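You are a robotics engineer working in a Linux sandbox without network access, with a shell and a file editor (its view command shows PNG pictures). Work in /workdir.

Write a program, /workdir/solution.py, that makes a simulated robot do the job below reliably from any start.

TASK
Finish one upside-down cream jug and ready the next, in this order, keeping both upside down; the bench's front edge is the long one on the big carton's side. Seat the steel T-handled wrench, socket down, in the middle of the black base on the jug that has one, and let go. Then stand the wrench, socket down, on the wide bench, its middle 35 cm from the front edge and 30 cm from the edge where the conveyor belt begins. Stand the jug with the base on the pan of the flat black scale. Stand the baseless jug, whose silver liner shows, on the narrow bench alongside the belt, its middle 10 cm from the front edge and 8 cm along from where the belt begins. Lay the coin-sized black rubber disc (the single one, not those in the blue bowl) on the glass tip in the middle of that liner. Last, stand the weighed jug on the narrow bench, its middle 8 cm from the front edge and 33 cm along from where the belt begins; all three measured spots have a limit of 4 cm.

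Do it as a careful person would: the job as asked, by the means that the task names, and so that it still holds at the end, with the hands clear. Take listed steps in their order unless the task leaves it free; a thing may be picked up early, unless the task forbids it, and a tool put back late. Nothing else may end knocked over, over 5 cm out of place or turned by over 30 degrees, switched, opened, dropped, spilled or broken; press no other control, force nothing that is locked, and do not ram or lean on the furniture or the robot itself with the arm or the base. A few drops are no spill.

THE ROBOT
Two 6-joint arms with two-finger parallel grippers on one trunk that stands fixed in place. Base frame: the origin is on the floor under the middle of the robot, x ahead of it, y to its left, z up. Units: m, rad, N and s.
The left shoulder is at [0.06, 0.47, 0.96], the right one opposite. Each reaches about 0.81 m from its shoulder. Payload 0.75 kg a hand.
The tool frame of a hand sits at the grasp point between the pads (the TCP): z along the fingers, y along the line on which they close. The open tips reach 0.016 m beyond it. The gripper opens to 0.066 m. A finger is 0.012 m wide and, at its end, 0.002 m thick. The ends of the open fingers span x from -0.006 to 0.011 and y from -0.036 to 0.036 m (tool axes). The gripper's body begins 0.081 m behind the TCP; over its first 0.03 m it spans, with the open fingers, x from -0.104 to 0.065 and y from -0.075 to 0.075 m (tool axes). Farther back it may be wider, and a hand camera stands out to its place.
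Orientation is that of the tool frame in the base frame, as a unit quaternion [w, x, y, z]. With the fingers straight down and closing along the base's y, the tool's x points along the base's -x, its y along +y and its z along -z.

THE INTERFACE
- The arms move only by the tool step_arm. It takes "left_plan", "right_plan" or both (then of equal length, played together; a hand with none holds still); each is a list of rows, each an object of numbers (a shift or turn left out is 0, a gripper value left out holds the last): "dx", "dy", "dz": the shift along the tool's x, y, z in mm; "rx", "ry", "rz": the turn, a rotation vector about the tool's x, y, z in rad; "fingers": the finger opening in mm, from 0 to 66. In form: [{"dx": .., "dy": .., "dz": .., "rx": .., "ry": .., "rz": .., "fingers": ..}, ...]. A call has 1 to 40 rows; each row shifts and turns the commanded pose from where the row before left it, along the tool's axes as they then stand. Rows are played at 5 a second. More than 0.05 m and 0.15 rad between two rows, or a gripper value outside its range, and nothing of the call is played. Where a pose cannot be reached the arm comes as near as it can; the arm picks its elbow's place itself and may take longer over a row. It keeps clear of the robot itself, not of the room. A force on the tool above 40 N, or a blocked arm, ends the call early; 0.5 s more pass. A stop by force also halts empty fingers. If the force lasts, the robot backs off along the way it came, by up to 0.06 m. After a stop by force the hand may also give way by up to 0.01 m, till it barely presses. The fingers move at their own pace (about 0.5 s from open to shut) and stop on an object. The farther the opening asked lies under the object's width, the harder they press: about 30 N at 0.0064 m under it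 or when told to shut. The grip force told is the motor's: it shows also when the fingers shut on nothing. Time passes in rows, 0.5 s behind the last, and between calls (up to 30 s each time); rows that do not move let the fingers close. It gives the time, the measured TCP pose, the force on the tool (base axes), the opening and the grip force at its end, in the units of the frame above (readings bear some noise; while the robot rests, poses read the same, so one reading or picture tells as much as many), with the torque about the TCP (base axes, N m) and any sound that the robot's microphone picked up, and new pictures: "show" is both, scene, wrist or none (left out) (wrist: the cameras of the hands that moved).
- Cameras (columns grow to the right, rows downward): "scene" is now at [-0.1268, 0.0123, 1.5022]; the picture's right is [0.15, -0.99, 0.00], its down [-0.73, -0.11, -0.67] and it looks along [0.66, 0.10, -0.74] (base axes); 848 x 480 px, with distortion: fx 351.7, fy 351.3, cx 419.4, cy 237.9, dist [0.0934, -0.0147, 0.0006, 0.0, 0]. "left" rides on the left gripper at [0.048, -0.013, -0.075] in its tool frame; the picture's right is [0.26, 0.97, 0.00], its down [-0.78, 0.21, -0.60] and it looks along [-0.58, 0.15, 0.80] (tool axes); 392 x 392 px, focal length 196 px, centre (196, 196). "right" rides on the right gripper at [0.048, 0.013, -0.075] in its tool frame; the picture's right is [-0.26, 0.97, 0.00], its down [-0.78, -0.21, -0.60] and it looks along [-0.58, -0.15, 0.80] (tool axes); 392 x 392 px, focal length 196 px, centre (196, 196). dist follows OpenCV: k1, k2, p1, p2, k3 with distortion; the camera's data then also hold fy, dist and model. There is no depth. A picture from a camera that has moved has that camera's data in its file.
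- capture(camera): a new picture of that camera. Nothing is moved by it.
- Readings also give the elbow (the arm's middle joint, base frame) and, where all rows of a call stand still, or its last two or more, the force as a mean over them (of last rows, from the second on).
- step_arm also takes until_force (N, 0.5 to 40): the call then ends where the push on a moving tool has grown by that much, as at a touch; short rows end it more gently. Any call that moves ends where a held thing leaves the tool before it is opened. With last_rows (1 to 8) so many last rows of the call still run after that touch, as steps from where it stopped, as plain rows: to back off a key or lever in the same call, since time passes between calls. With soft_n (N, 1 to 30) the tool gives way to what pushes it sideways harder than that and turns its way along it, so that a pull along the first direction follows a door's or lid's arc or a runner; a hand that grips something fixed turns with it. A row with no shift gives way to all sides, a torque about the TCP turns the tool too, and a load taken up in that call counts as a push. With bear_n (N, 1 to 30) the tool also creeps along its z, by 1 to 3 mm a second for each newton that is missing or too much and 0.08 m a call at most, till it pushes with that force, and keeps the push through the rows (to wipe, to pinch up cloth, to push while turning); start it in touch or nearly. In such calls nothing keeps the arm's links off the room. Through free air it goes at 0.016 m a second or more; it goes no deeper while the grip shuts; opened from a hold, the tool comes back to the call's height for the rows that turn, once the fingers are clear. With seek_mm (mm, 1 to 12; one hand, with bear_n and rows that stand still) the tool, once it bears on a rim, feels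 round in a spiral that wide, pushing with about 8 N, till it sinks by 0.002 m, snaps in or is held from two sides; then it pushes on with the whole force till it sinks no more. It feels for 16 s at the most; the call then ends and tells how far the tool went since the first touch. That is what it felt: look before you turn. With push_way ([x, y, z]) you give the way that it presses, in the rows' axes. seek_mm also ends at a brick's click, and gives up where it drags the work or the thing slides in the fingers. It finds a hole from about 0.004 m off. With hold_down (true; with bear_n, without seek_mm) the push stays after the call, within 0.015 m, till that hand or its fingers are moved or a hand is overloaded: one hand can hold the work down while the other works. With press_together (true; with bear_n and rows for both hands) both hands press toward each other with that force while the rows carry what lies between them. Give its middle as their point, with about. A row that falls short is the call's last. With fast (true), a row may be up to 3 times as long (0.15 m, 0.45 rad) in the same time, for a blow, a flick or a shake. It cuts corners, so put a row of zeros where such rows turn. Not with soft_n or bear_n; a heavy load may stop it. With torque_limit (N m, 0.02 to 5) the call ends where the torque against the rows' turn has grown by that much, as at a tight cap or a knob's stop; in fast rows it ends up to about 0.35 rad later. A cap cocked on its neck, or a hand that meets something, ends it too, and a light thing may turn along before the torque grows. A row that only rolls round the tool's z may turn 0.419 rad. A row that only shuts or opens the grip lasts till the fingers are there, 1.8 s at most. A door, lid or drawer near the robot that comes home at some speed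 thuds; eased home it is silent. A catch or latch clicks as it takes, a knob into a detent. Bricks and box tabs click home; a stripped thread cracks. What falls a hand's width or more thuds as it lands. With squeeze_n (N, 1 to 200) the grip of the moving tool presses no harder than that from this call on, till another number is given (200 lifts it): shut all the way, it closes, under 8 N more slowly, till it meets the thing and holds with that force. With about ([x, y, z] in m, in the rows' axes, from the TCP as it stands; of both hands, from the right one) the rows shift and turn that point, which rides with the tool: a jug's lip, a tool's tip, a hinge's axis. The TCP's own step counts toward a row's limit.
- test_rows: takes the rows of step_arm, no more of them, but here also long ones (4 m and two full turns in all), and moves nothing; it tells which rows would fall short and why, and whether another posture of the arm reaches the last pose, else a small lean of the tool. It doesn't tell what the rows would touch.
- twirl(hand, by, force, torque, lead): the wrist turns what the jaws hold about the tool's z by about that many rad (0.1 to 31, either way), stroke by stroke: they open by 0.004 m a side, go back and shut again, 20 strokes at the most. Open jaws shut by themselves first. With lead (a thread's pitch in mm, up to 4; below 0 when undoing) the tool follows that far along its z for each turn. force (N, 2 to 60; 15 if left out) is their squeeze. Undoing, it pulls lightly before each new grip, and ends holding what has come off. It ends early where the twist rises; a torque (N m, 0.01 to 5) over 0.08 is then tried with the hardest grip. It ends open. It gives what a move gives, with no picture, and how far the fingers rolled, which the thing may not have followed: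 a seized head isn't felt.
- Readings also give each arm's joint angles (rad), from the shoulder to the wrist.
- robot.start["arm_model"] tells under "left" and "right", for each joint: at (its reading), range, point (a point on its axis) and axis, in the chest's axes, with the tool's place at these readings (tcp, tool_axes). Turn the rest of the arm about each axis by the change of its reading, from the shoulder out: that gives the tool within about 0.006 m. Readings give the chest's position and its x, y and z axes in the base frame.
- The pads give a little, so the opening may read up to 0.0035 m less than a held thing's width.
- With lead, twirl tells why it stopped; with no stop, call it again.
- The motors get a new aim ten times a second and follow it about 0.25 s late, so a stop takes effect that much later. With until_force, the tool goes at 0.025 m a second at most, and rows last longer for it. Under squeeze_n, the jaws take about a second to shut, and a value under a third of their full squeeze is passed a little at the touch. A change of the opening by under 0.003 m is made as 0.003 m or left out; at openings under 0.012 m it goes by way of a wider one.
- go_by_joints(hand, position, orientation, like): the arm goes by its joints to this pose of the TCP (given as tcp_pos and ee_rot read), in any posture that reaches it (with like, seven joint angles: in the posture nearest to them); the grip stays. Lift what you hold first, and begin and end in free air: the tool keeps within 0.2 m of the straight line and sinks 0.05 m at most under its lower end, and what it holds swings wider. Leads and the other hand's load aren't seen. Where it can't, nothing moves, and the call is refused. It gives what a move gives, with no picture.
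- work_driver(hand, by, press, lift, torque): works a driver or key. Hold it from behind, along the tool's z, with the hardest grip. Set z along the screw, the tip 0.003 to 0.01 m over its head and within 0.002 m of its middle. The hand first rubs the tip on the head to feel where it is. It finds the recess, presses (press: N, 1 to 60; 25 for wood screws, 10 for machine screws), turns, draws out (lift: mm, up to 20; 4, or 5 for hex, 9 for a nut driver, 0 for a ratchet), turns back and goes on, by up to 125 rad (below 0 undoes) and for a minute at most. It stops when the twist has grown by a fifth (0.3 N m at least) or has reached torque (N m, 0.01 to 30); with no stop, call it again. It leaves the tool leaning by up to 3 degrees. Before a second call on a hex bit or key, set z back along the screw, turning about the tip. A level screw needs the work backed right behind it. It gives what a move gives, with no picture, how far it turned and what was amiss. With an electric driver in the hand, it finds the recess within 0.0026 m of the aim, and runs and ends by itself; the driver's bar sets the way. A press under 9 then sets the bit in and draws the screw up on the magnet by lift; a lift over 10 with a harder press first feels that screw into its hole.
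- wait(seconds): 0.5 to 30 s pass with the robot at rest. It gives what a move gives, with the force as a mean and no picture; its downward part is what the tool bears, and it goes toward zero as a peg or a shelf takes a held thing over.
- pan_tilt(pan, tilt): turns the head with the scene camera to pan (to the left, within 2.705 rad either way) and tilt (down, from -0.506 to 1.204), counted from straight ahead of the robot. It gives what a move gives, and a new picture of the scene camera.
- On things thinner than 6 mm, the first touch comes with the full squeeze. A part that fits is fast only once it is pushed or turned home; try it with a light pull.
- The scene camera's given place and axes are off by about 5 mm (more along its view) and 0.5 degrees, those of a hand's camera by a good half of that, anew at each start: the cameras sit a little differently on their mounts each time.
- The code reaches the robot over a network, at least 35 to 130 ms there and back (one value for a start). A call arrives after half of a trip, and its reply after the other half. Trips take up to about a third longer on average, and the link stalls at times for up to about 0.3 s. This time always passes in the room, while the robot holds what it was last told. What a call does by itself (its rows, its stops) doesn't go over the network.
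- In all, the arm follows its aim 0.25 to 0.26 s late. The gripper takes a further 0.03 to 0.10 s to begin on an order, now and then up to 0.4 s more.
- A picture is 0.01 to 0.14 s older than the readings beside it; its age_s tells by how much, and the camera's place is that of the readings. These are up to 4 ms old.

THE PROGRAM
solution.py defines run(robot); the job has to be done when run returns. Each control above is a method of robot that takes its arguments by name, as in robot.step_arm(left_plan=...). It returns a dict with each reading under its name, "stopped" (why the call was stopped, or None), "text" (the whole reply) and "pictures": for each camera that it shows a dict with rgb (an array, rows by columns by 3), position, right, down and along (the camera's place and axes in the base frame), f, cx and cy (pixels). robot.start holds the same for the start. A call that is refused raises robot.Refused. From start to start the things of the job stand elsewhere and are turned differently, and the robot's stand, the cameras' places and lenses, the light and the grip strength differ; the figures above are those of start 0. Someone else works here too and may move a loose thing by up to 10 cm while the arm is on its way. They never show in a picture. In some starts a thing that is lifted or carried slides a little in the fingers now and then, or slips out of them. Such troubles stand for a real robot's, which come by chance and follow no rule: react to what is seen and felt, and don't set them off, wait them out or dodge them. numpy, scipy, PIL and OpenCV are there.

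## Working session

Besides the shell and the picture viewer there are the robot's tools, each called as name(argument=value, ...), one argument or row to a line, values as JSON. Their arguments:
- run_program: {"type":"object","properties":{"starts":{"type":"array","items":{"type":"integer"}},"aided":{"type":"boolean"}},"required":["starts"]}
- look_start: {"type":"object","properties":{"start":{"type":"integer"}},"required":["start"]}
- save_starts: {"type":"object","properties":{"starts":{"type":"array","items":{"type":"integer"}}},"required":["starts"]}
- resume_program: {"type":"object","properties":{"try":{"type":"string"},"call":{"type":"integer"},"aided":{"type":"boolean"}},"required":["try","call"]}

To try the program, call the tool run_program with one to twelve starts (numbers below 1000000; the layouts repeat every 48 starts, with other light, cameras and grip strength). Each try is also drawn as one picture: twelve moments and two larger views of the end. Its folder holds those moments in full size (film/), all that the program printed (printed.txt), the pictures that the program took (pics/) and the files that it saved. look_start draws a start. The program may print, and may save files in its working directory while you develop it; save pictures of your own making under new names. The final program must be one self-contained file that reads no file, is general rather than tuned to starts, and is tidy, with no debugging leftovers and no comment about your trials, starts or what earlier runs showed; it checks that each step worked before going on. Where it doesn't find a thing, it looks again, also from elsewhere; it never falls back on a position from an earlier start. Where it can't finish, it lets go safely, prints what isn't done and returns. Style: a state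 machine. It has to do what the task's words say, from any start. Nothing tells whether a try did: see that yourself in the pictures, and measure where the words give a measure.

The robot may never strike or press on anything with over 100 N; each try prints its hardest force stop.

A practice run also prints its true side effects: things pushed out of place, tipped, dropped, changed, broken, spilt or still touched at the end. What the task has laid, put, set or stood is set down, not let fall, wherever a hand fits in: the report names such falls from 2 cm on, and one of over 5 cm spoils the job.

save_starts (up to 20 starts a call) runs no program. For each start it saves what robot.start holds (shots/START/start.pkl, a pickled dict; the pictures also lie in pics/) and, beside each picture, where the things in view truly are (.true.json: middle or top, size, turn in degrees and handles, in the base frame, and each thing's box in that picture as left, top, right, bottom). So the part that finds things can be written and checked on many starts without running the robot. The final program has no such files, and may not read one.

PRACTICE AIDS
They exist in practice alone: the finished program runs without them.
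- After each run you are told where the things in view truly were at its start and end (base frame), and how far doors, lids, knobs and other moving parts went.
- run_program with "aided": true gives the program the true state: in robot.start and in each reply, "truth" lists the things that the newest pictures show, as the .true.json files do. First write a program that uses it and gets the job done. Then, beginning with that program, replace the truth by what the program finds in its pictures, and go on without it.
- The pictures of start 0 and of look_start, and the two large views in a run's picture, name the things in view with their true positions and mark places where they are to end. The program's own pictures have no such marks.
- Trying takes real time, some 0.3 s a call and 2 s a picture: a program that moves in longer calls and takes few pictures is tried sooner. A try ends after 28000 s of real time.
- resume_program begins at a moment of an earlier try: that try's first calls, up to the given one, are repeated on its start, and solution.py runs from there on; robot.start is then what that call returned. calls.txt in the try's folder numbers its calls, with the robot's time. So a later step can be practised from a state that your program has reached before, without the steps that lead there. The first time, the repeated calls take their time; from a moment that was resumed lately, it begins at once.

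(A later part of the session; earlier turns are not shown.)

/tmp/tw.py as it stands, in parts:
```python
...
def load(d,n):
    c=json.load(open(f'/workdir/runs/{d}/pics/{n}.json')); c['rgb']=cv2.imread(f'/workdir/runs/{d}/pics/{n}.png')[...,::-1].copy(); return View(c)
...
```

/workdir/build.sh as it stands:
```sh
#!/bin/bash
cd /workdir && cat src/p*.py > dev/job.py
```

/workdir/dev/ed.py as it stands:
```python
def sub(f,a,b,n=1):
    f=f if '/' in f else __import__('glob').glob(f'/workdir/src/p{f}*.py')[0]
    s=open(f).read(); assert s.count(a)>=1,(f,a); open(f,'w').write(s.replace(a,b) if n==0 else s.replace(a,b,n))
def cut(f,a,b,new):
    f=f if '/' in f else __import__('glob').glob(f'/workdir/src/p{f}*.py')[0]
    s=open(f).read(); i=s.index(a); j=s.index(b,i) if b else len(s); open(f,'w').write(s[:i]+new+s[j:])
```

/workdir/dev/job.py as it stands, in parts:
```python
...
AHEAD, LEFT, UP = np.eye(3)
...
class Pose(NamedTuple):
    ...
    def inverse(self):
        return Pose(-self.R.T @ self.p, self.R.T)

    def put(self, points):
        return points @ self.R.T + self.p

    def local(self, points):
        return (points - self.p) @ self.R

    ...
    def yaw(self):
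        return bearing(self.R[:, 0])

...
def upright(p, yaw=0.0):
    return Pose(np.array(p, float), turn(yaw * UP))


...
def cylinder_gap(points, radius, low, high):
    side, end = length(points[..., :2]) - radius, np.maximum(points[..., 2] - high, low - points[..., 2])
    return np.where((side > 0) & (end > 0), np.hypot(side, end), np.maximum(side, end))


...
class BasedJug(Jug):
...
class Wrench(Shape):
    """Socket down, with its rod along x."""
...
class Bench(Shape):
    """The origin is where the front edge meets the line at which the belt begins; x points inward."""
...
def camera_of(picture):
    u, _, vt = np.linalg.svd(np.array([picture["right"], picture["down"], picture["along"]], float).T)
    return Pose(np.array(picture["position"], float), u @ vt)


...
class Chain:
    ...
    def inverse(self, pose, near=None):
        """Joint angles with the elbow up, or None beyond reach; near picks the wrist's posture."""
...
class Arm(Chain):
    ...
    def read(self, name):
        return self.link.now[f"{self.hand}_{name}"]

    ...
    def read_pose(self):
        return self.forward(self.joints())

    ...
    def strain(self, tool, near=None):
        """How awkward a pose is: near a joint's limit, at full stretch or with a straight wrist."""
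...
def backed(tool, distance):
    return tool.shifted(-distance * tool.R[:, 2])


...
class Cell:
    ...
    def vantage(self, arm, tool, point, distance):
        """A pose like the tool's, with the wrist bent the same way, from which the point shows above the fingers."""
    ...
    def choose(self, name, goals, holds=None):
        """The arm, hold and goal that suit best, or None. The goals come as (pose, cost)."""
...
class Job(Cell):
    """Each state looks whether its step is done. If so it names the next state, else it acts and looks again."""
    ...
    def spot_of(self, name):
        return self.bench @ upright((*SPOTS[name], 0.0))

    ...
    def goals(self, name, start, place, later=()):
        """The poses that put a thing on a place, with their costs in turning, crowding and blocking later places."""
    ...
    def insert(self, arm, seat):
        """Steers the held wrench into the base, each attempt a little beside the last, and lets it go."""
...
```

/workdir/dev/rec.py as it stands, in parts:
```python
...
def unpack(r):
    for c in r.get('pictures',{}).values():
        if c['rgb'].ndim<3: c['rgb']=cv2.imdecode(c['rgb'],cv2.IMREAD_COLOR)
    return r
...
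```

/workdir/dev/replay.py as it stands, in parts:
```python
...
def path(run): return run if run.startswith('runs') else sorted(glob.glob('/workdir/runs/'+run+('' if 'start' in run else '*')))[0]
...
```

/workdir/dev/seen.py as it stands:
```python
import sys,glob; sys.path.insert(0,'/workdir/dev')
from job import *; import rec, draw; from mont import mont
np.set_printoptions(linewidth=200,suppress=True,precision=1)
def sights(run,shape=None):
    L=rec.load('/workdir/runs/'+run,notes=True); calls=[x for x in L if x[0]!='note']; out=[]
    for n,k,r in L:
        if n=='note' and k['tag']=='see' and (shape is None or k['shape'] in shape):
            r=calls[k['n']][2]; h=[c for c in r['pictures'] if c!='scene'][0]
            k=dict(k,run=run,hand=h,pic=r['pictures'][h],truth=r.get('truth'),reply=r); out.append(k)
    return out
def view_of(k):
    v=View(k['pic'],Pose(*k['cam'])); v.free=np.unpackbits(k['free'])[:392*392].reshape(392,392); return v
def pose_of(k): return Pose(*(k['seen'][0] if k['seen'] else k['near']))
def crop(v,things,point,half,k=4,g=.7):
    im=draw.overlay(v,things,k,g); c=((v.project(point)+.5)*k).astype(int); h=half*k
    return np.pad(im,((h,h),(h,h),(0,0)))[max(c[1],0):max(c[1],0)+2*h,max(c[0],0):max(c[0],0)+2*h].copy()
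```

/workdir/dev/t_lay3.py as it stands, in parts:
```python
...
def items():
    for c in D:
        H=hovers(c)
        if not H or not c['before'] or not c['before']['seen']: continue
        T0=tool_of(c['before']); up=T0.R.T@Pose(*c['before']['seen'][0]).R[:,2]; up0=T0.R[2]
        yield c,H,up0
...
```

View /workdir/view/mid_a.png

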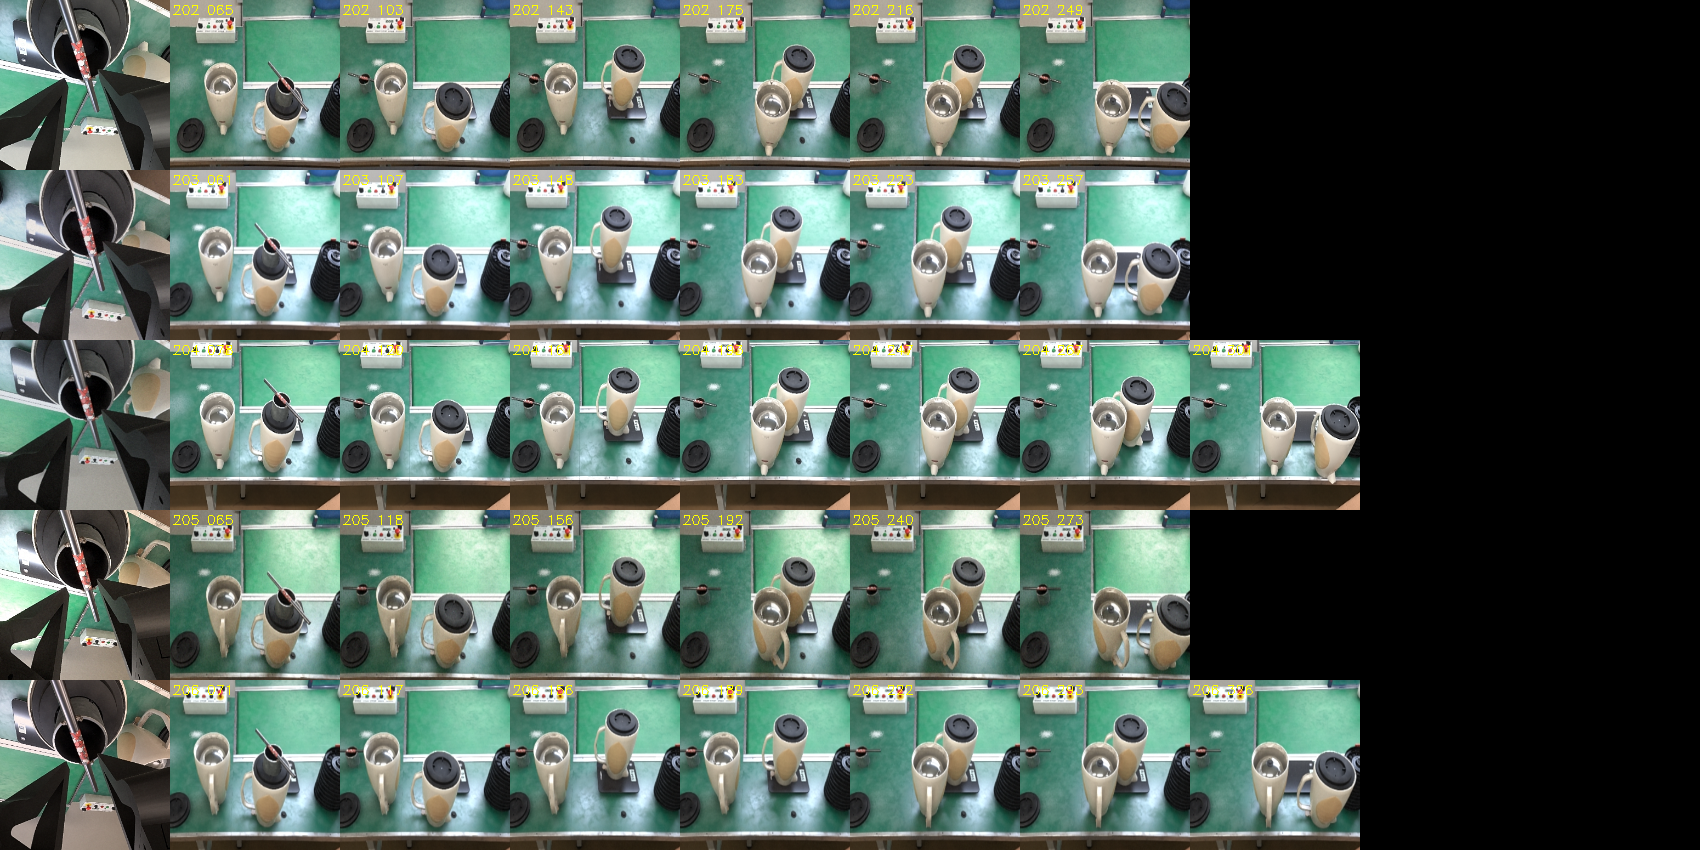

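View /workdir/view/mid_b.png

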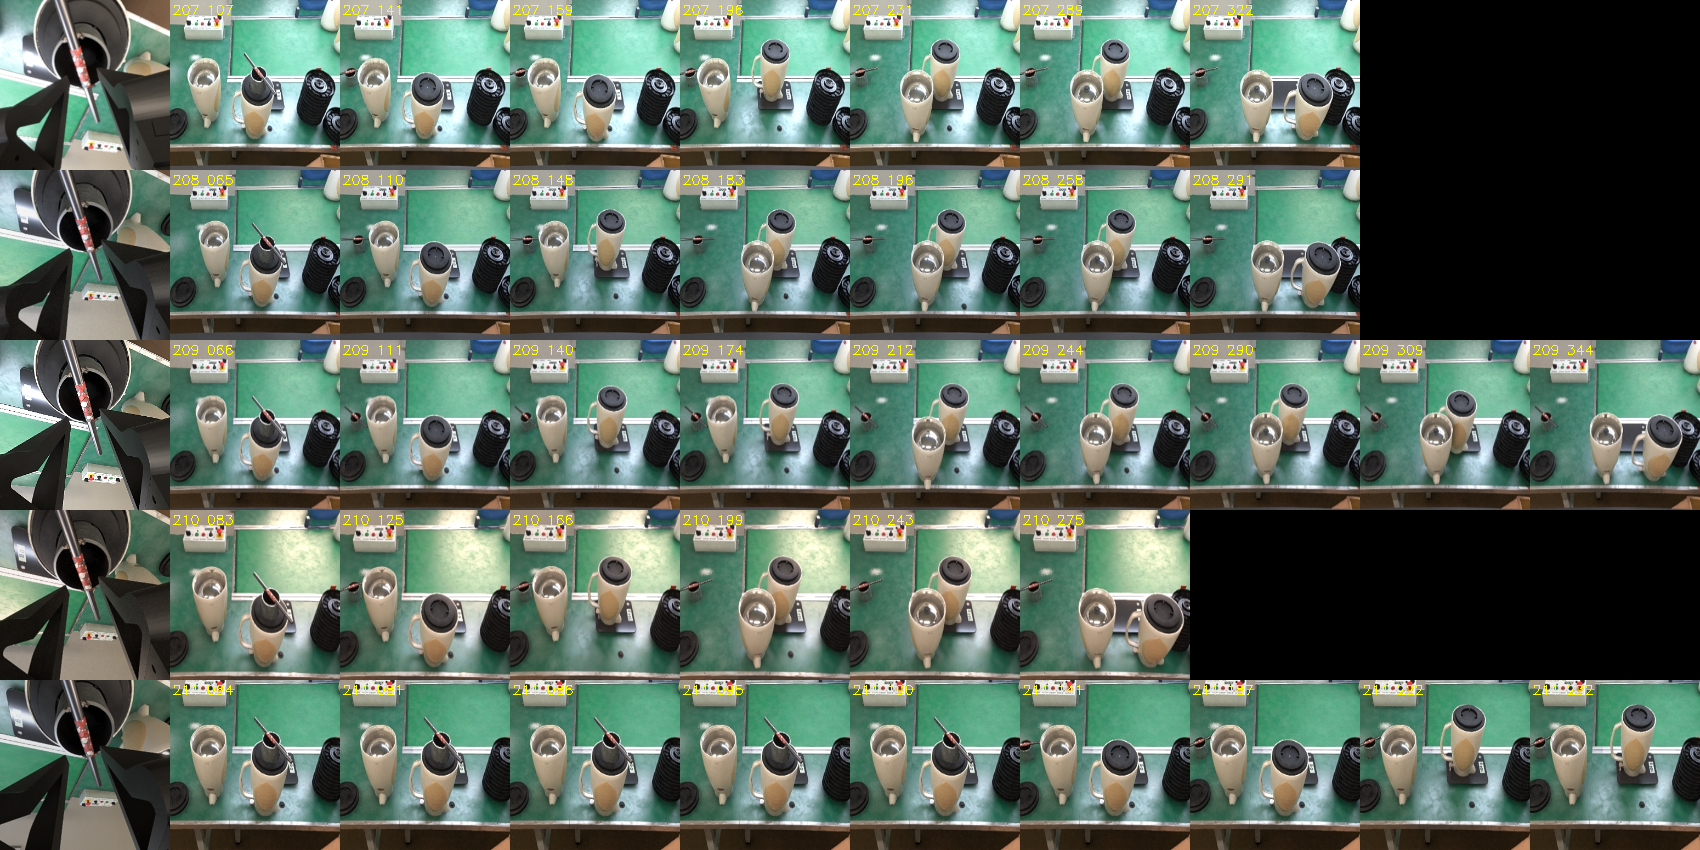

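View /workdir/view/s211.png

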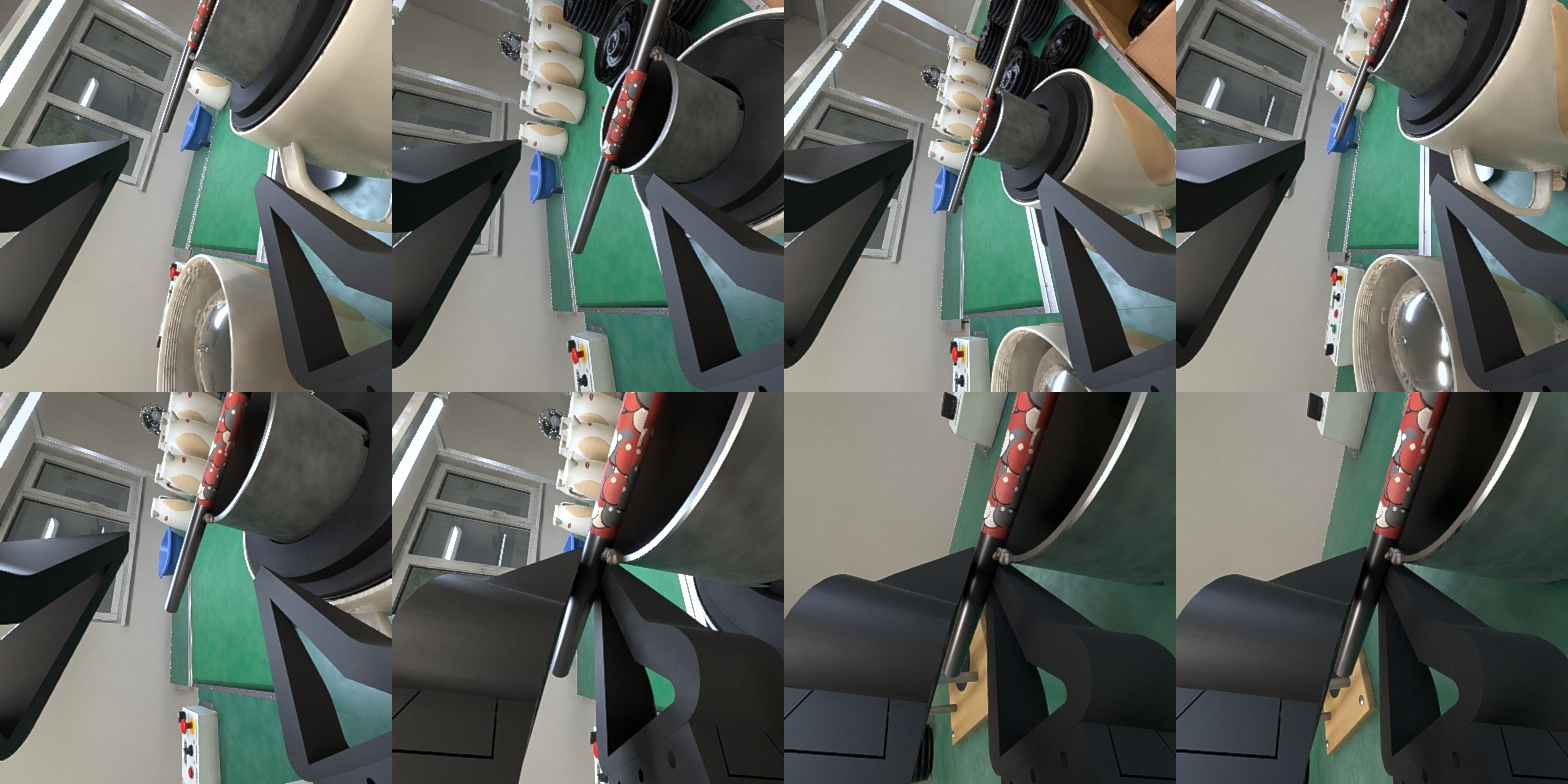

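```bash
cd /workdir; cat > /tmp/d.py <<'E'
import cv2,numpy as np
d='/workdir/runs/065_start211/pics/'
a,b=(cv2.imread(d+n+'_scene.png')[100:380,100:620] for n in ('141','153'))
df=cv2.absdiff(cv2.GaussianBlur(a,(3,3),0),cv2.GaussianBlur(b,(3,3),0))
cv2.imwrite('/workdir/view/d211.png',np.hstack([a,b,np.clip(df.astype(int)*3,0,255).astype(np.uint8)]))
E
./py /tmp/d.py; ls runs/065_start211/pics | grep -E '^1[2-5]' | tr '\n' ' '; cmp solution.py runs/065_start211/solution.py && echo same
```

```text
121_left.json 121_left.png 125_left.json 125_left.png 127_left.json 127_left.png 141_scene.json 141_scene.png 153_scene.json 153_scene.png 155_left.json 155_left.png 157_left.json 157_left.png same
```

View /workdir/view/d211.png

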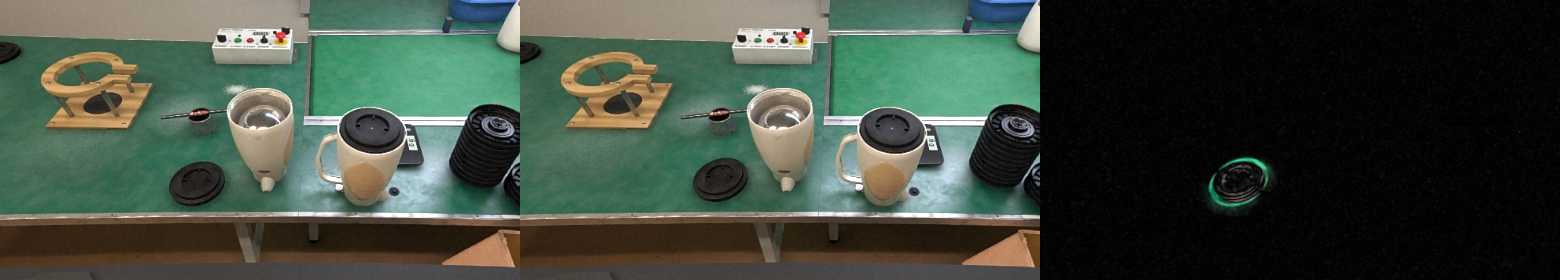

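```bash
cd /workdir; sed -n '/^class Bench/,/^class /p' src/p1_shapes.py; sed -n '/    def body/,/    def /p;/    def swung/,/    def /p;/    def swing/,/    def /p;/    def reset/,/    def /p' src/p3_arm.py
cat > dev/exp_peek.py <<'E'
import pickle, cv2
def run(robot):
    s=robot.start
    print({k:v for k,v in s.items() if k.startswith('left') or k in('stopped',)})
    r=robot.capture(camera='scene'); cv2.imwrite('peek_scene.png',r['pictures']['scene']['rgb'][...,::-1])
    r=robot.capture(camera='left'); cv2.imwrite('peek_left.png',r['pictures']['left']['rgb'][...,::-1])
E
cp dev/exp_peek.py solution.py
```

```text
class Bench(Shape):
    """The origin is where the front edge meets the line at which the belt begins; x points inward."""

    least_share = 0.4
    WHITE, GREY = (1.0, -0.3, 0.0), (-0.9, 1.0, 0.0)

    def turning_outline(self, eye):
        return np.vstack([segment((0.012, -0.5, 0), (0.012, 0.5, 0), -AHEAD, 50, self.WHITE),
                          segment((0.0, -0.5, 0), (0.0, 0.5, 0), -AHEAD, 25, BRIGHT),
                          segment((0.42, 0.0, 0), (0.9, 0.0, 0), LEFT, 35, self.GREY),
                          segment((0.42, -0.016, 0), (0.9, -0.016, 0), -LEFT, 35, self.GREY),
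                          segment((0.346, -0.2, 0), (0.346, -0.01, 0), -AHEAD, 12, BRIGHT),
                          segment((0.391, -0.2, 0), (0.391, -0.025, 0), AHEAD, 12, BRIGHT)])

    def room(self, points):
        """The distance from the wooden jig that is screwed to it."""
        return cylinder_gap(points - [0.44, 0.645, 0.0], 0.15, 0.0, 0.14)


class Fingers(Shape):
    def body(self, q):
        """Points on the hand and the forearm."""
        elbow, wrist, _ = self.links(q)
        forearm = np.linspace(elbow, wrist, 7) - 0.035 * UP
        return np.vstack([self.tool(q).put(self.BODY), forearm])

    def friction(self, q):
    def reset(self):
        """Makes the commanded pose known exactly, from which the rows are counted."""
        with suppress(Refusal):
            self.by_joints(self.joints())

    def relax(self):
    def swing(self, path, **options):
        """Follows a path in free air. Rows cannot take the wrist through its straight posture; the joints can."""
        for bent, part in groupby(range(len(path)), lambda k: abs(path[k][4]) > 0.17):
            part = list(part)
            if not bent:
                with suppress(Refusal):
                    self.by_joints(path[min(part[-1] + 1, len(path) - 1)])
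                    continue
            self.follow([path[k] for k in part], **options)

    def straight(self, q, tools, speed):
    def swung(self, q, goal, speed):
        """Joint angles from q to the goal's, each joint going evenly."""
        duration = np.max(np.abs(goal - q) * [0.5, 0.5, 0.4, 0.2, 0.25, 0.2]) / speed
        return [q + (goal - q) * s for s in eased(duration)]

    def move(self, *tools, speed=0.12, **options):
```

resume_program(
  try="065_start211",
  call=117,
  aided=false,
)

```text
start 211: the program ran to its end; ended at 258 s after 2 calls; force stops 1, the hardest at 40 N; side effects: spare base is still touched; picture: runs/066_start211/film.png
truly, at the start (base frame, m): socket wrench middle [0.438, -0.288, 0.756], turned -136.0 degrees; jug base middle [0.428, -0.122, 0.96], turned 78.0 degrees; end bench top [0.78, 0.8, 0.72], turned -90.0 degrees; based vacuum jug middle [0.433, -0.098, 0.841], turned 78.0 degrees; baseless vacuum jug middle [0.525, 0.138, 0.841], turned -1.0 degrees; rubber tip guard middle [0.43, -0.21, 0.724], turned -90.0 degrees; glass tip of the liner top [0.5, 0.139, 0.943], turned -121.0 degrees; jug base middle [0.509, -0.45, 0.896], turned -52.0 degrees; jug lid middle [0.429, -0.119, 0.729], turned to 0.0 degrees (shut 0.0, open 70.0); jug base middle [0.511, -0.45, 0.878], turned 80.0 degrees; jug base middle [0.51, -0.45, 0.86], turned -171.0 degrees; jug base middle [0.509, -0.45, 0.842], turned 35.0 degrees
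truly, at the end (base frame, m): socket wrench middle [0.673, 0.368, 0.756], turned -79.0 degrees; jug base middle [0.428, -0.122, 0.96], turned 78.0 degrees; based vacuum jug middle [0.433, -0.098, 0.841], turned 78.0 degrees; baseless vacuum jug middle [0.525, 0.138, 0.841], turned -1.0 degrees; rubber tip guard middle [0.43, -0.21, 0.724], turned -90.0 degrees; glass tip of the liner top [0.5, 0.139, 0.943], turned -121.0 degrees; jug base middle [0.464, 0.324, 0.734], turned -90.0 degrees; jug base middle [0.509, -0.45, 0.896], turned -52.0 degrees; jug base middle [0.511, -0.45, 0.878], turned 80.0 degrees; jug base middle [0.51, -0.45, 0.86], turned -171.0 degrees; jug base middle [0.509, -0.45, 0.842], turned 35.0 degrees; jug base middle [0.511, -0.45, 0.824], turned 156.0 degrees; jug base middle [0.426, -0.572, 0.77], turned 108.0 degrees; jug base middle [0.51, -0.45, 0.806], turned 62.0 degrees; jug base middle [0.426, -0.572, 0.752], turned 62.0 degrees; jug base middle [0.51, -0.45, 0.788], turned -36.0 degrees
truly, parts that move: jug lid turns from 0 (shut) to 70 (open) degrees: 0 at the start, 0 to 0 on the way, 0 at the end; kitchen scale tare button slides from 0 (shut) to 2 (open) mm: -0 at the start, -0 to -0 on the way, -0 at the end; mains switch turns from 0 (shut) to 90 (open) degrees: 90 at the start, 90 to 90 on the way, 90 at the end
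{'stopped': 'stopped in row 29 (left hand): the force on the tool passed its limit at 40 N (the readings are from after the stop); the commanded pose is now the measured one', 'left_tcp_pos': [0.5047, 0.3014, 0.8148], 'left_ee_rot': [-0.556, 0.62, -0.459, 0.308], 'left_wrist_force': [-1.5, 0.4, 2.6], 'left_ft_torque': [-0.48, 0.94, -0.22], 'left_gripper_width': 0.066, 'left_grip_force': 0.0, 'left_joint angles': [0.754, 0.78, 0.0, 1.981, 1.274, -1.25, 1.068], 'left_elbow': [0.2449, 0.297, 1.131], "left joints allow a turn about the tool's z of": [4.014, -1.92]}
```

```bash
cd /workdir; cp solution_run065.py solution.py; ls runs | tail -2; ls runs/066_start211
```

```text
065_start211
066_start211
calls.txt
film
film.png
peek_left.png
peek_scene.png
pics
printed.txt
solution.py
```

View /workdir/runs/066_start211/peek_scene.png

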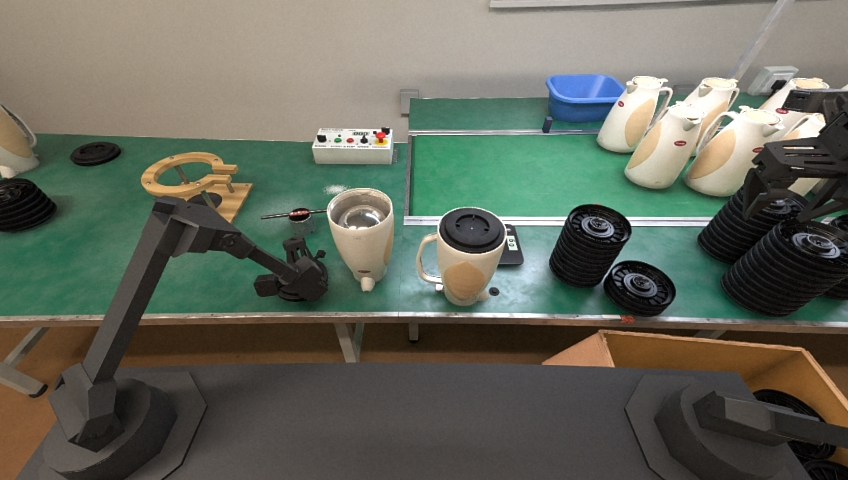

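```bash
cd /workdir; grep -n 'BODY' -A4 src/p3_arm.py | head -30; sed -n '/^def wrench_holds/,/^def /p' src/p4_holds.py; grep -n 'def cylinder_gap' -A8 src/p1_shapes.py; python3 - <<'E'
import glob,json,collections
out=collections.Counter()
for f in sorted(glob.glob('/workdir/shots/*/pics/*scene*.true.json')):
    T=json.load(open(f)); T=T if isinstance(T,list) else T.get('things',T)
    w=[t for t in T if t['name']=='socket wrench']
    if not w: continue
    key=lambda t:t.get('middle',t.get('centre',t.get('top')))
    fx,by=key(w[0])[0]-.088,key(w[0])[1]+.338
    for t in T:
        p=key(t)
        if t['name']=='jug base' and p[1]-by>0: out[(round(p[0]-fx,2),round(p[1]-by,2),round(p[2],3),tuple(t.get('size',[])))]+=1
print(out)
E
```

```text
113:    BODY = np.vstack([grid([-0.028, 0.028], np.linspace(-0.075, 0.075, 7), [-0.081, -0.112]),
114-                      grid([-0.104, -0.065], [-0.022, 0.022], [-0.095, -0.125]),
115-                      grid([0.062], [-0.026, 0.026], [-0.065, -0.095]),
116-                      grid([-0.03, 0.03], [-0.025, 0.025], [-0.15, -0.2])])
117-
--
197:        return np.vstack([self.tool(q).put(self.BODY), forearm])
198-
199-    def friction(self, q):
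200-        """Middle and half width of each joint's dead band."""
201-        _, wrist, tool = self.links(q)
def wrench_holds():
    """On the rod: from above at its middle, rolled aside only where a neighbour is in the way,
    or next to the socket and nearly level, so that it does not swing round."""
    middle = Wrench.ROD_HEIGHT * UP
    for yaw in (0.0, np.pi):
        for lean, roll in grid([0.25, 0.35, 0.5], [0.0, -0.3, 0.3, -0.45, 0.45]):
            tool = fingers_down(middle, yaw, lean).turned(roll * AHEAD, middle)
            cost = 2 * abs(lean - 0.35) + (6 + 3 * abs(roll)) * bool(roll)
            yield Hold(tool.shifted(-tool.R @ [0.002, 0.0, -0.005]), 0.03, (0.004, 0.012), cost)
        for side, slant, lean in grid([1, -1], np.linspace(-0.45, 0.45, 7), [1.15, 1.25, 1.35]):
            rod, z = heading(yaw), fingers_down(np.zeros(3), yaw + side * np.pi / 2 + slant, lean).R[:, 2]
            y = unit(np.cross(rod, z))
            tool = Pose(middle + 0.055 * rod + 0.008 * z, np.column_stack([np.cross(y, z), y, z]))
            yield Hold(tool, 0.04, (0.002, 0.0085), 2 + 2 * abs(slant) + 25 * (1.35 - lean), play=0.2, parting=0.018)


def toppled_holds():
69:def cylinder_gap(points, radius, low, high):
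70-    side, end = length(points[..., :2]) - radius, np.maximum(points[..., 2] - high, low - points[..., 2])
71-    return np.where((side > 0) & (end > 0), np.hypot(side, end), np.maximum(side, end))
72-
73-
74-class Shape:
75-    """A thing in its own frame: the origin is under its axis, on what it stands on."""
76-
77-    top = 0.0                  # height of the part that is seen best
Counter({(0.1, 0.28, 0.734, (0.144, 0.144, 0.028)): 2})
```

```bash
cd /workdir; grep -n 'def box_gap' -A5 src/p1_shapes.py; sed -n '/^class Scale/,/^class /p' src/p1_shapes.py | grep -n 'def gap\|def room' -A4; cat > /tmp/sb.py <<'E'
import sys; sys.path.insert(0,'/workdir/dev')
from seen import *
import job, time
class Rb: start={}; Refused=Exception
with open('/workdir/runs/054_start168/log.pkl','rb') as f:
    import pickle; Rb.start=rec.unpack(pickle.load(f)[2])
J=Job(Rb)
for a in J.arms.values(): a.mount=a.read_pose().inverse()@camera_of(Rb.start['pictures'][a.hand])
old=Bench.room
def new(s,p): return np.minimum(old(s,p),cylinder_gap(p-[0.10,0.28,0.0],0.072,0.0,0.028))
def true(p): return cylinder_gap(J.bench.local(p)-[0.10,0.28,0.0],0.072,0.0,0.028).min()
def show(c,start):
    if not c: return 'NONE'
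    a,h,g=c; t=g@h.tool; s=start@h.tool
    v=J.vantage(a,s,start.put(Wrench.top*UP),.22)
    return f"{a.hand[0]} z{t.R[:,2].round(1)} yaw{np.degrees(g.yaw()):.0f} gap put {1e3*min(true(backed(t,b).put(a.BODY)) for b in (0,.03,.06)):.0f} take {1e3*min(true(backed(s,b).put(a.BODY)) for b in (0,.03,.06)):.0f} van {1e3*true(v.put(a.BODY)):.0f} h{1e3*(v.put(a.BODY)[:,2].min()-.72):.0f}"
for fx,by in ((.25,0),(.25,.05),(.3,.05),(.3,.1),(.35,0),(.35,.05),(.35,.1)):
  J.bench=upright((fx,by,.72)); base={'baseless':upright((fx+.15,by+.09,.72),0),'based':upright((fx+.078,by-.172,.72),1.36)}
  cases=[('jug',upright((fx+.078,by-.172,.72+BasedJug.SEAT),np.radians(33)))]+[('spot%d'%y,upright((fx+.325,by+.318,.72),np.radians(y))) for y in (-79,-110)]
  for tag,w in cases:
    out=[]
    for room in (old,new):
        Bench.room=room; J.things=dict(base,wrench=w)
        out.append(show(J.choose('wrench',J.goals('wrench',w,J.spot_of('wrench'))),w))
    print(fx,by,tag,out[0],'|', 'same' if out[0]==out[1] else out[1],flush=True)
E
timeout 200 ./py /tmp/sb.py
```

```text
13:    def room(self, points):
14-        return np.max(np.abs(points) - [*self.HALF, self.top], -1)
15-
16-
17-class Bench(Shape):
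0.25 0 jug l z[ 0.9 -0.5 -0.2] yaw78 gap put 81 take 299 van 273 h266 | same
0.25 0 spot-79 l z[ 0.5 -0.2 -0.9] yaw-19 gap put 113 take 129 van 260 h221 | same
0.25 0 spot-110 l z[ 0.9 -0.3 -0.2] yaw-110 gap put 1 take -6 van 24 h49 | l z[ 0.9 -0.3 -0.2] yaw-110 gap put 69 take 63 van 32 h24
0.25 0.05 jug l z[ 1.   0.  -0.2] yaw108 gap put 3 take 299 van 273 h266 | l z[ 0.9 -0.2 -0.2] yaw93 gap put 38 take 299 van 273 h266
0.25 0.05 spot-79 l z[ 0.3 -0.1 -0.9] yaw-19 gap put 123 take 133 van 267 h241 | same
0.25 0.05 spot-110 l z[ 0.3 -0.  -0.9] yaw175 gap put 124 take 121 van 231 h241 | same
0.3 0.05 jug l z[ 1.  -0.1 -0.2] yaw93 gap put 21 take 303 van 285 h267 | l z[ 0.9 -0.3 -0.2] yaw78 gap put 65 take 303 van 285 h267
0.3 0.05 spot-79 l z[ 1.  -0.1 -0.2] yaw-94 gap put 24 take 1 van -4 h24 | l z[ 0.4 -0.1 -0.9] yaw-49 gap put 108 take 105 van 223 h229
0.3 0.05 spot-110 l z[ 0.9 -0.3 -0.2] yaw-110 gap put 1 take -6 van 24 h49 | l z[ 0.9 -0.3 -0.2] yaw-110 gap put 69 take 63 van 32 h24
0.3 0.1 jug l z[ 1.  -0.1 -0.2] yaw93 gap put 21 take 303 van 285 h267 | l z[ 0.9 -0.3 -0.2] yaw78 gap put 65 take 303 van 285 h267
0.3 0.1 spot-79 l z[ 1.   0.2 -0.2] yaw-79 gap put 1 take 1 van -4 h24 | l z[ 0.4  0.  -0.9] yaw-34 gap put 116 take 105 van 223 h229
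0.3 0.1 spot-110 l z[ 0.9 -0.3 -0.2] yaw-110 gap put 1 take -6 van 24 h49 | l z[ 0.9 -0.3 -0.2] yaw-110 gap put 69 take 63 van 32 h24
0.35 0 jug l z[ 0.8 -0.6 -0.3] yaw63 gap put 106 take 316 van 280 h256 | same
0.35 0 spot-79 l z[ 1.  -0.1 -0.2] yaw-94 gap put 24 take 1 van -4 h24 | l z[ 0.9 -0.1 -0.4] yaw-79 gap put 40 take 35 van 46 h69
0.35 0 spot-110 l z[ 0.9 -0.3 -0.2] yaw-110 gap put 1 take -6 van 24 h49 | l z[ 0.9 -0.3 -0.2] yaw-110 gap put 69 take 63 van 32 h24
0.35 0.05 jug l z[ 0.9 -0.3 -0.3] yaw78 gap put 67 take 316 van 263 h225 | same
0.35 0.05 spot-79 l z[ 1.  -0.1 -0.2] yaw-94 gap put 24 take 1 van -4 h24 | l z[ 0.9 -0.1 -0.4] yaw-79 gap put 40 take 35 van 46 h69
0.35 0.05 spot-110 l z[ 0.9 -0.3 -0.2] yaw-110 gap put 1 take -6 van 24 h49 | l z[ 1.  -0.2 -0.2] yaw-110 gap put 50 take 47 van 40 h28
0.35 0.1 jug l z[ 1.   0.2 -0.2] yaw108 gap put 2 take 303 van 285 h267 | l z[ 0.9 -0.3 -0.2] yaw78 gap put 65 take 303 van 285 h267
0.35 0.1 spot-79 l z[ 1.   0.2 -0.2] yaw-79 gap put 1 take 1 van -4 h24 | l z[ 0.9 -0.1 -0.4] yaw-79 gap put 40 take 35 van 46 h69
0.35 0.1 spot-110 l z[ 0.9 -0.3 -0.2] yaw-110 gap put 1 take -6 van 24 h49 | l z[ 1.  -0.2 -0.2] yaw-110 gap put 50 take 47 van 40 h28
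```

```bash
cd /workdir; PYTHONPATH=dev python3 - <<'E'
from ed import *
sub('1','''        """The distance from the wooden jig that is screwed to it."""
        return cylinder_gap(points - [0.44, 0.645, 0.0], 0.15, 0.0, 0.14)
''','''        """The distance from the wooden jig, and from a low strip along the wide bench's front where parts lie."""
        strip = np.max(np.abs(points - [0.09, 0.6, 0.0]) - [0.085, 0.4, 0.028], -1)
        return np.minimum(strip, cylinder_gap(points - [0.44, 0.645, 0.0], 0.15, 0.0, 0.14))
''')
E
./build.sh; awk 'length>120' dev/job.py
python3 - <<'E'
s=open('/tmp/sb.py').read()
s=s.replace("old=Bench.room\n","new=Bench.room\n").replace("def new(s,p): return np.minimum(old(s,p),cylinder_gap(p-[0.10,0.28,0.0],0.072,0.0,0.028))","def old(s,p): return cylinder_gap(p-[0.44,0.645,0.0],0.15,0.0,0.14)")
s=s.replace("out.append(show(J.choose('wrench',J.goals('wrench',w,J.spot_of('wrench'))),w))","c=J.choose('wrench',J.goals('wrench',w,J.spot_of('wrench'))); out.append(show(c,w)+(' st%.1f'%c[0].strain(c[2]@c[1].tool) if c else ''))")
s=s.replace("((.25,0),(.25,.05),(.3,.05),(.3,.1),(.35,0),(.35,.05),(.35,.1))","[(a,b) for a in (.25,.3,.35) for b in (0,.05,.1)]").replace("for y in (-79,-110)]","for y in (-79,)]+[('jug2',upright((fx+.078,by-.172,.72+BasedJug.SEAT),np.radians(123)))]")
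open('/tmp/sb2.py','w').write(s)
E
timeout 200 ./py /tmp/sb2.py
```

```text
0.25 0 jug l z[ 0.9 -0.5 -0.2] yaw78 gap put 81 take 299 van 273 h266 st0.3 | l z[ 0.8 -0.5 -0.3] yaw78 gap put 88 take 312 van 244 h223 st0.3
0.25 0 spot-79 l z[ 0.5 -0.2 -0.9] yaw-19 gap put 113 take 129 van 260 h221 st0.0 | same
0.25 0 jug2 l z[ 0.8 -0.5 -0.2] yaw-147 gap put 5 take 298 van 291 h282 st0.1 | l z[ 0.2 -0.9 -0.2] yaw168 gap put 57 take 298 van 291 h282 st1.0
0.25 0.05 jug l z[ 1.   0.  -0.2] yaw108 gap put 3 take 299 van 273 h266 st0.1 | l z[ 0.8 -0.6 -0.2] yaw63 gap put 97 take 303 van 285 h267 st0.4
0.25 0.05 spot-79 l z[ 0.3 -0.1 -0.9] yaw-19 gap put 123 take 133 van 267 h241 st0.0 | same
0.25 0.05 jug2 l z[ 0.8 -0.5 -0.2] yaw-147 gap put 5 take 298 van 291 h283 st0.2 | l z[ 0.2 -0.9 -0.2] yaw168 gap put 57 take 298 van 291 h283 st1.1
0.25 0.1 jug l z[ 1.  -0.1 -0.2] yaw93 gap put 21 take 303 van 285 h267 st0.1 | l z[ 0.9 -0.4 -0.2] yaw63 gap put 82 take 311 van 302 h268 st0.3
0.25 0.1 spot-79 l z[ 0.3 -0.1 -0.9] yaw-19 gap put 123 take 133 van 267 h241 st0.0 | same
0.25 0.1 jug2 l z[ 0.5 -0.1 -0.9] yaw168 gap put 112 take 429 van 470 h441 st0.0 | same
0.3 0 jug l z[ 0.8 -0.5 -0.3] yaw78 gap put 88 take 312 van 297 h290 st0.3 | same
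0.3 0 spot-79 l z[ 1.  -0.1 -0.2] yaw-94 gap put 24 take 1 van -4 h24 st0.2 | l z[ 0.5 -0.1 -0.8] yaw-64 gap put 96 take 93 van 198 h217 st0.0
0.3 0 jug2 NONE | same
0.3 0.05 jug l z[ 1.  -0.1 -0.2] yaw93 gap put 21 take 303 van 285 h267 st0.1 | l z[ 0.3 -0.9 -0.2] yaw18 gap put 40 take 369 van 334 h293 st1.2
0.3 0.05 spot-79 l z[ 1.  -0.1 -0.2] yaw-94 gap put 24 take 1 van -4 h24 st0.1 | l z[ 0.4 -0.1 -0.9] yaw-49 gap put 108 take 105 van 223 h229 st0.0
0.3 0.05 jug2 l z[ 0.8 -0.5 -0.2] yaw-147 gap put 5 take 298 van 292 h283 st0.2 | l z[ 0.5 -0.9 -0.2] yaw-177 gap put 26 take 298 van 292 h283 st0.8
0.3 0.1 jug l z[ 1.  -0.1 -0.2] yaw93 gap put 21 take 303 van 285 h267 st0.1 | l z[ 0.3 -0.9 -0.2] yaw18 gap put 40 take 369 van 334 h293 st1.4
0.3 0.1 spot-79 l z[ 1.   0.2 -0.2] yaw-79 gap put 1 take 1 van -4 h24 st0.1 | l z[ 0.4  0.  -0.9] yaw-34 gap put 116 take 105 van 223 h229 st0.0
0.3 0.1 jug2 l z[ 0.8 -0.5 -0.2] yaw-147 gap put 5 take 298 van 292 h284 st0.2 | l z[ 0.5 -0.9 -0.2] yaw-177 gap put 26 take 298 van 292 h284 st1.0
0.35 0 jug l z[ 0.8 -0.6 -0.3] yaw63 gap put 106 take 316 van 280 h256 st1.6 | same
0.35 0 spot-79 l z[ 1.  -0.1 -0.2] yaw-94 gap put 24 take 1 van -4 h24 st0.5 | l z[ 0.8 -0.5 -0.4] yaw-94 gap put 38 take 32 van 73 h94 st0.5
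0.35 0 jug2 NONE | same
0.35 0.05 jug l z[ 0.9 -0.3 -0.3] yaw78 gap put 67 take 316 van 263 h225 st0.6 | l z[ 0.8 -0.6 -0.3] yaw63 gap put 106 take 316 van 263 h225 st1.7
0.35 0.05 spot-79 l z[ 1.  -0.1 -0.2] yaw-94 gap put 24 take 1 van -4 h24 st0.4 | l z[ 0.8 -0.5 -0.4] yaw-94 gap put 38 take 32 van 73 h94 st0.4
0.35 0.05 jug2 NONE | same
0.35 0.1 jug l z[ 1.   0.2 -0.2] yaw108 gap put 2 take 303 van 285 h267 st0.3 | l z[ 0.8 -0.6 -0.2] yaw63 gap put 97 take 303 van 285 h267 st2.1
0.35 0.1 spot-79 l z[ 1.   0.2 -0.2] yaw-79 gap put 1 take 1 van -4 h24 st0.4 | l z[ 0.8 -0.5 -0.4] yaw-94 gap put 38 take 32 van 73 h94 st0.4
0.35 0.1 jug2 l z[ 0.9  0.1 -0.3] yaw123 gap put 15 take 395 van 387 h252 st0.2 | l z[ 0.5 -0.9 -0.2] yaw-177 gap put 26 take 298 van 281 h278 st1.4
```

```bash
cd /workdir; PYTHONPATH=dev python3 - <<'E'
from ed import *
cut('1','''        """The distance from the wooden jig, and from a low strip''','''

class Fingers''','''        """The distance from the wooden jig that is screwed to it, and from the spare base's place near its front."""
        return np.minimum(cylinder_gap(points - [0.44, 0.645, 0.0], 0.15, 0.0, 0.14),
                          cylinder_gap(points - [0.1, 0.28, 0.0], 0.072, 0.0, 0.028))
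''')
E
./build.sh; awk 'length>120' dev/job.py; diff solution_run065.py dev/job.py; timeout 100 ./py /tmp/sb2.py | grep -v spot | cut -c1-190; cp dev/job.py solution.py; cp solution.py solution_run067.py
```

```text
602,603c602,604
<         """The distance from the wooden jig that is screwed to it."""
<         return cylinder_gap(points - [0.44, 0.645, 0.0], 0.15, 0.0, 0.14)
---
>         """The distance from the wooden jig that is screwed to it, and from the spare base's place near its front."""
>         return np.minimum(cylinder_gap(points - [0.44, 0.645, 0.0], 0.15, 0.0, 0.14),
>                           cylinder_gap(points - [0.1, 0.28, 0.0], 0.072, 0.0, 0.028))
0.25 0 jug l z[ 0.9 -0.5 -0.2] yaw78 gap put 81 take 299 van 273 h266 st0.3 | same
0.25 0 jug2 l z[ 0.8 -0.5 -0.2] yaw-147 gap put 5 take 298 van 291 h282 st0.1 | l z[ 0.2 -0.9 -0.2] yaw168 gap put 57 take 298 van 291 h282 st1.0
0.25 0.05 jug l z[ 1.   0.  -0.2] yaw108 gap put 3 take 299 van 273 h266 st0.1 | l z[ 0.9 -0.2 -0.2] yaw93 gap put 38 take 299 van 273 h266 st0.2
0.25 0.05 jug2 l z[ 0.8 -0.5 -0.2] yaw-147 gap put 5 take 298 van 291 h283 st0.2 | l z[ 0.7 -0.7 -0.2] yaw-162 gap put 25 take 298 van 291 h283 st0.3
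0.25 0.1 jug l z[ 1.  -0.1 -0.2] yaw93 gap put 21 take 303 van 285 h267 st0.1 | l z[ 0.9 -0.3 -0.2] yaw78 gap put 65 take 303 van 285 h267 st0.3
0.25 0.1 jug2 l z[ 0.5 -0.1 -0.9] yaw168 gap put 112 take 429 van 470 h441 st0.0 | same
0.3 0 jug l z[ 0.8 -0.5 -0.3] yaw78 gap put 88 take 312 van 297 h290 st0.3 | same
0.3 0 jug2 NONE | same
0.3 0.05 jug l z[ 1.  -0.1 -0.2] yaw93 gap put 21 take 303 van 285 h267 st0.1 | l z[ 0.9 -0.3 -0.2] yaw78 gap put 65 take 303 van 285 h267 st0.3
0.3 0.05 jug2 l z[ 0.8 -0.5 -0.2] yaw-147 gap put 5 take 298 van 292 h283 st0.2 | l z[ 0.7 -0.7 -0.2] yaw-162 gap put 25 take 298 van 292 h283 st0.4
0.3 0.1 jug l z[ 1.  -0.1 -0.2] yaw93 gap put 21 take 303 van 285 h267 st0.1 | l z[ 0.9 -0.3 -0.2] yaw78 gap put 65 take 303 van 285 h267 st0.4
0.3 0.1 jug2 l z[ 0.8 -0.5 -0.2] yaw-147 gap put 5 take 298 van 292 h284 st0.2 | l z[ 0.7 -0.7 -0.2] yaw-162 gap put 25 take 298 van 292 h284 st0.4
0.35 0 jug l z[ 0.8 -0.6 -0.3] yaw63 gap put 106 take 316 van 280 h256 st1.6 | same
0.35 0 jug2 NONE | same
0.35 0.05 jug l z[ 0.9 -0.3 -0.3] yaw78 gap put 67 take 316 van 263 h225 st0.6 | same
0.35 0.05 jug2 NONE | same
0.35 0.1 jug l z[ 1.   0.2 -0.2] yaw108 gap put 2 take 303 van 285 h267 st0.3 | l z[ 0.9 -0.3 -0.2] yaw78 gap put 65 take 303 van 285 h267 st0.8
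0.35 0.1 jug2 l z[ 0.9  0.1 -0.3] yaw123 gap put 15 take 395 van 387 h252 st0.2 | l z[ 0.9 -0.1 -0.3] yaw108 gap put 24 take 395 van 387 h252 st0.2
```

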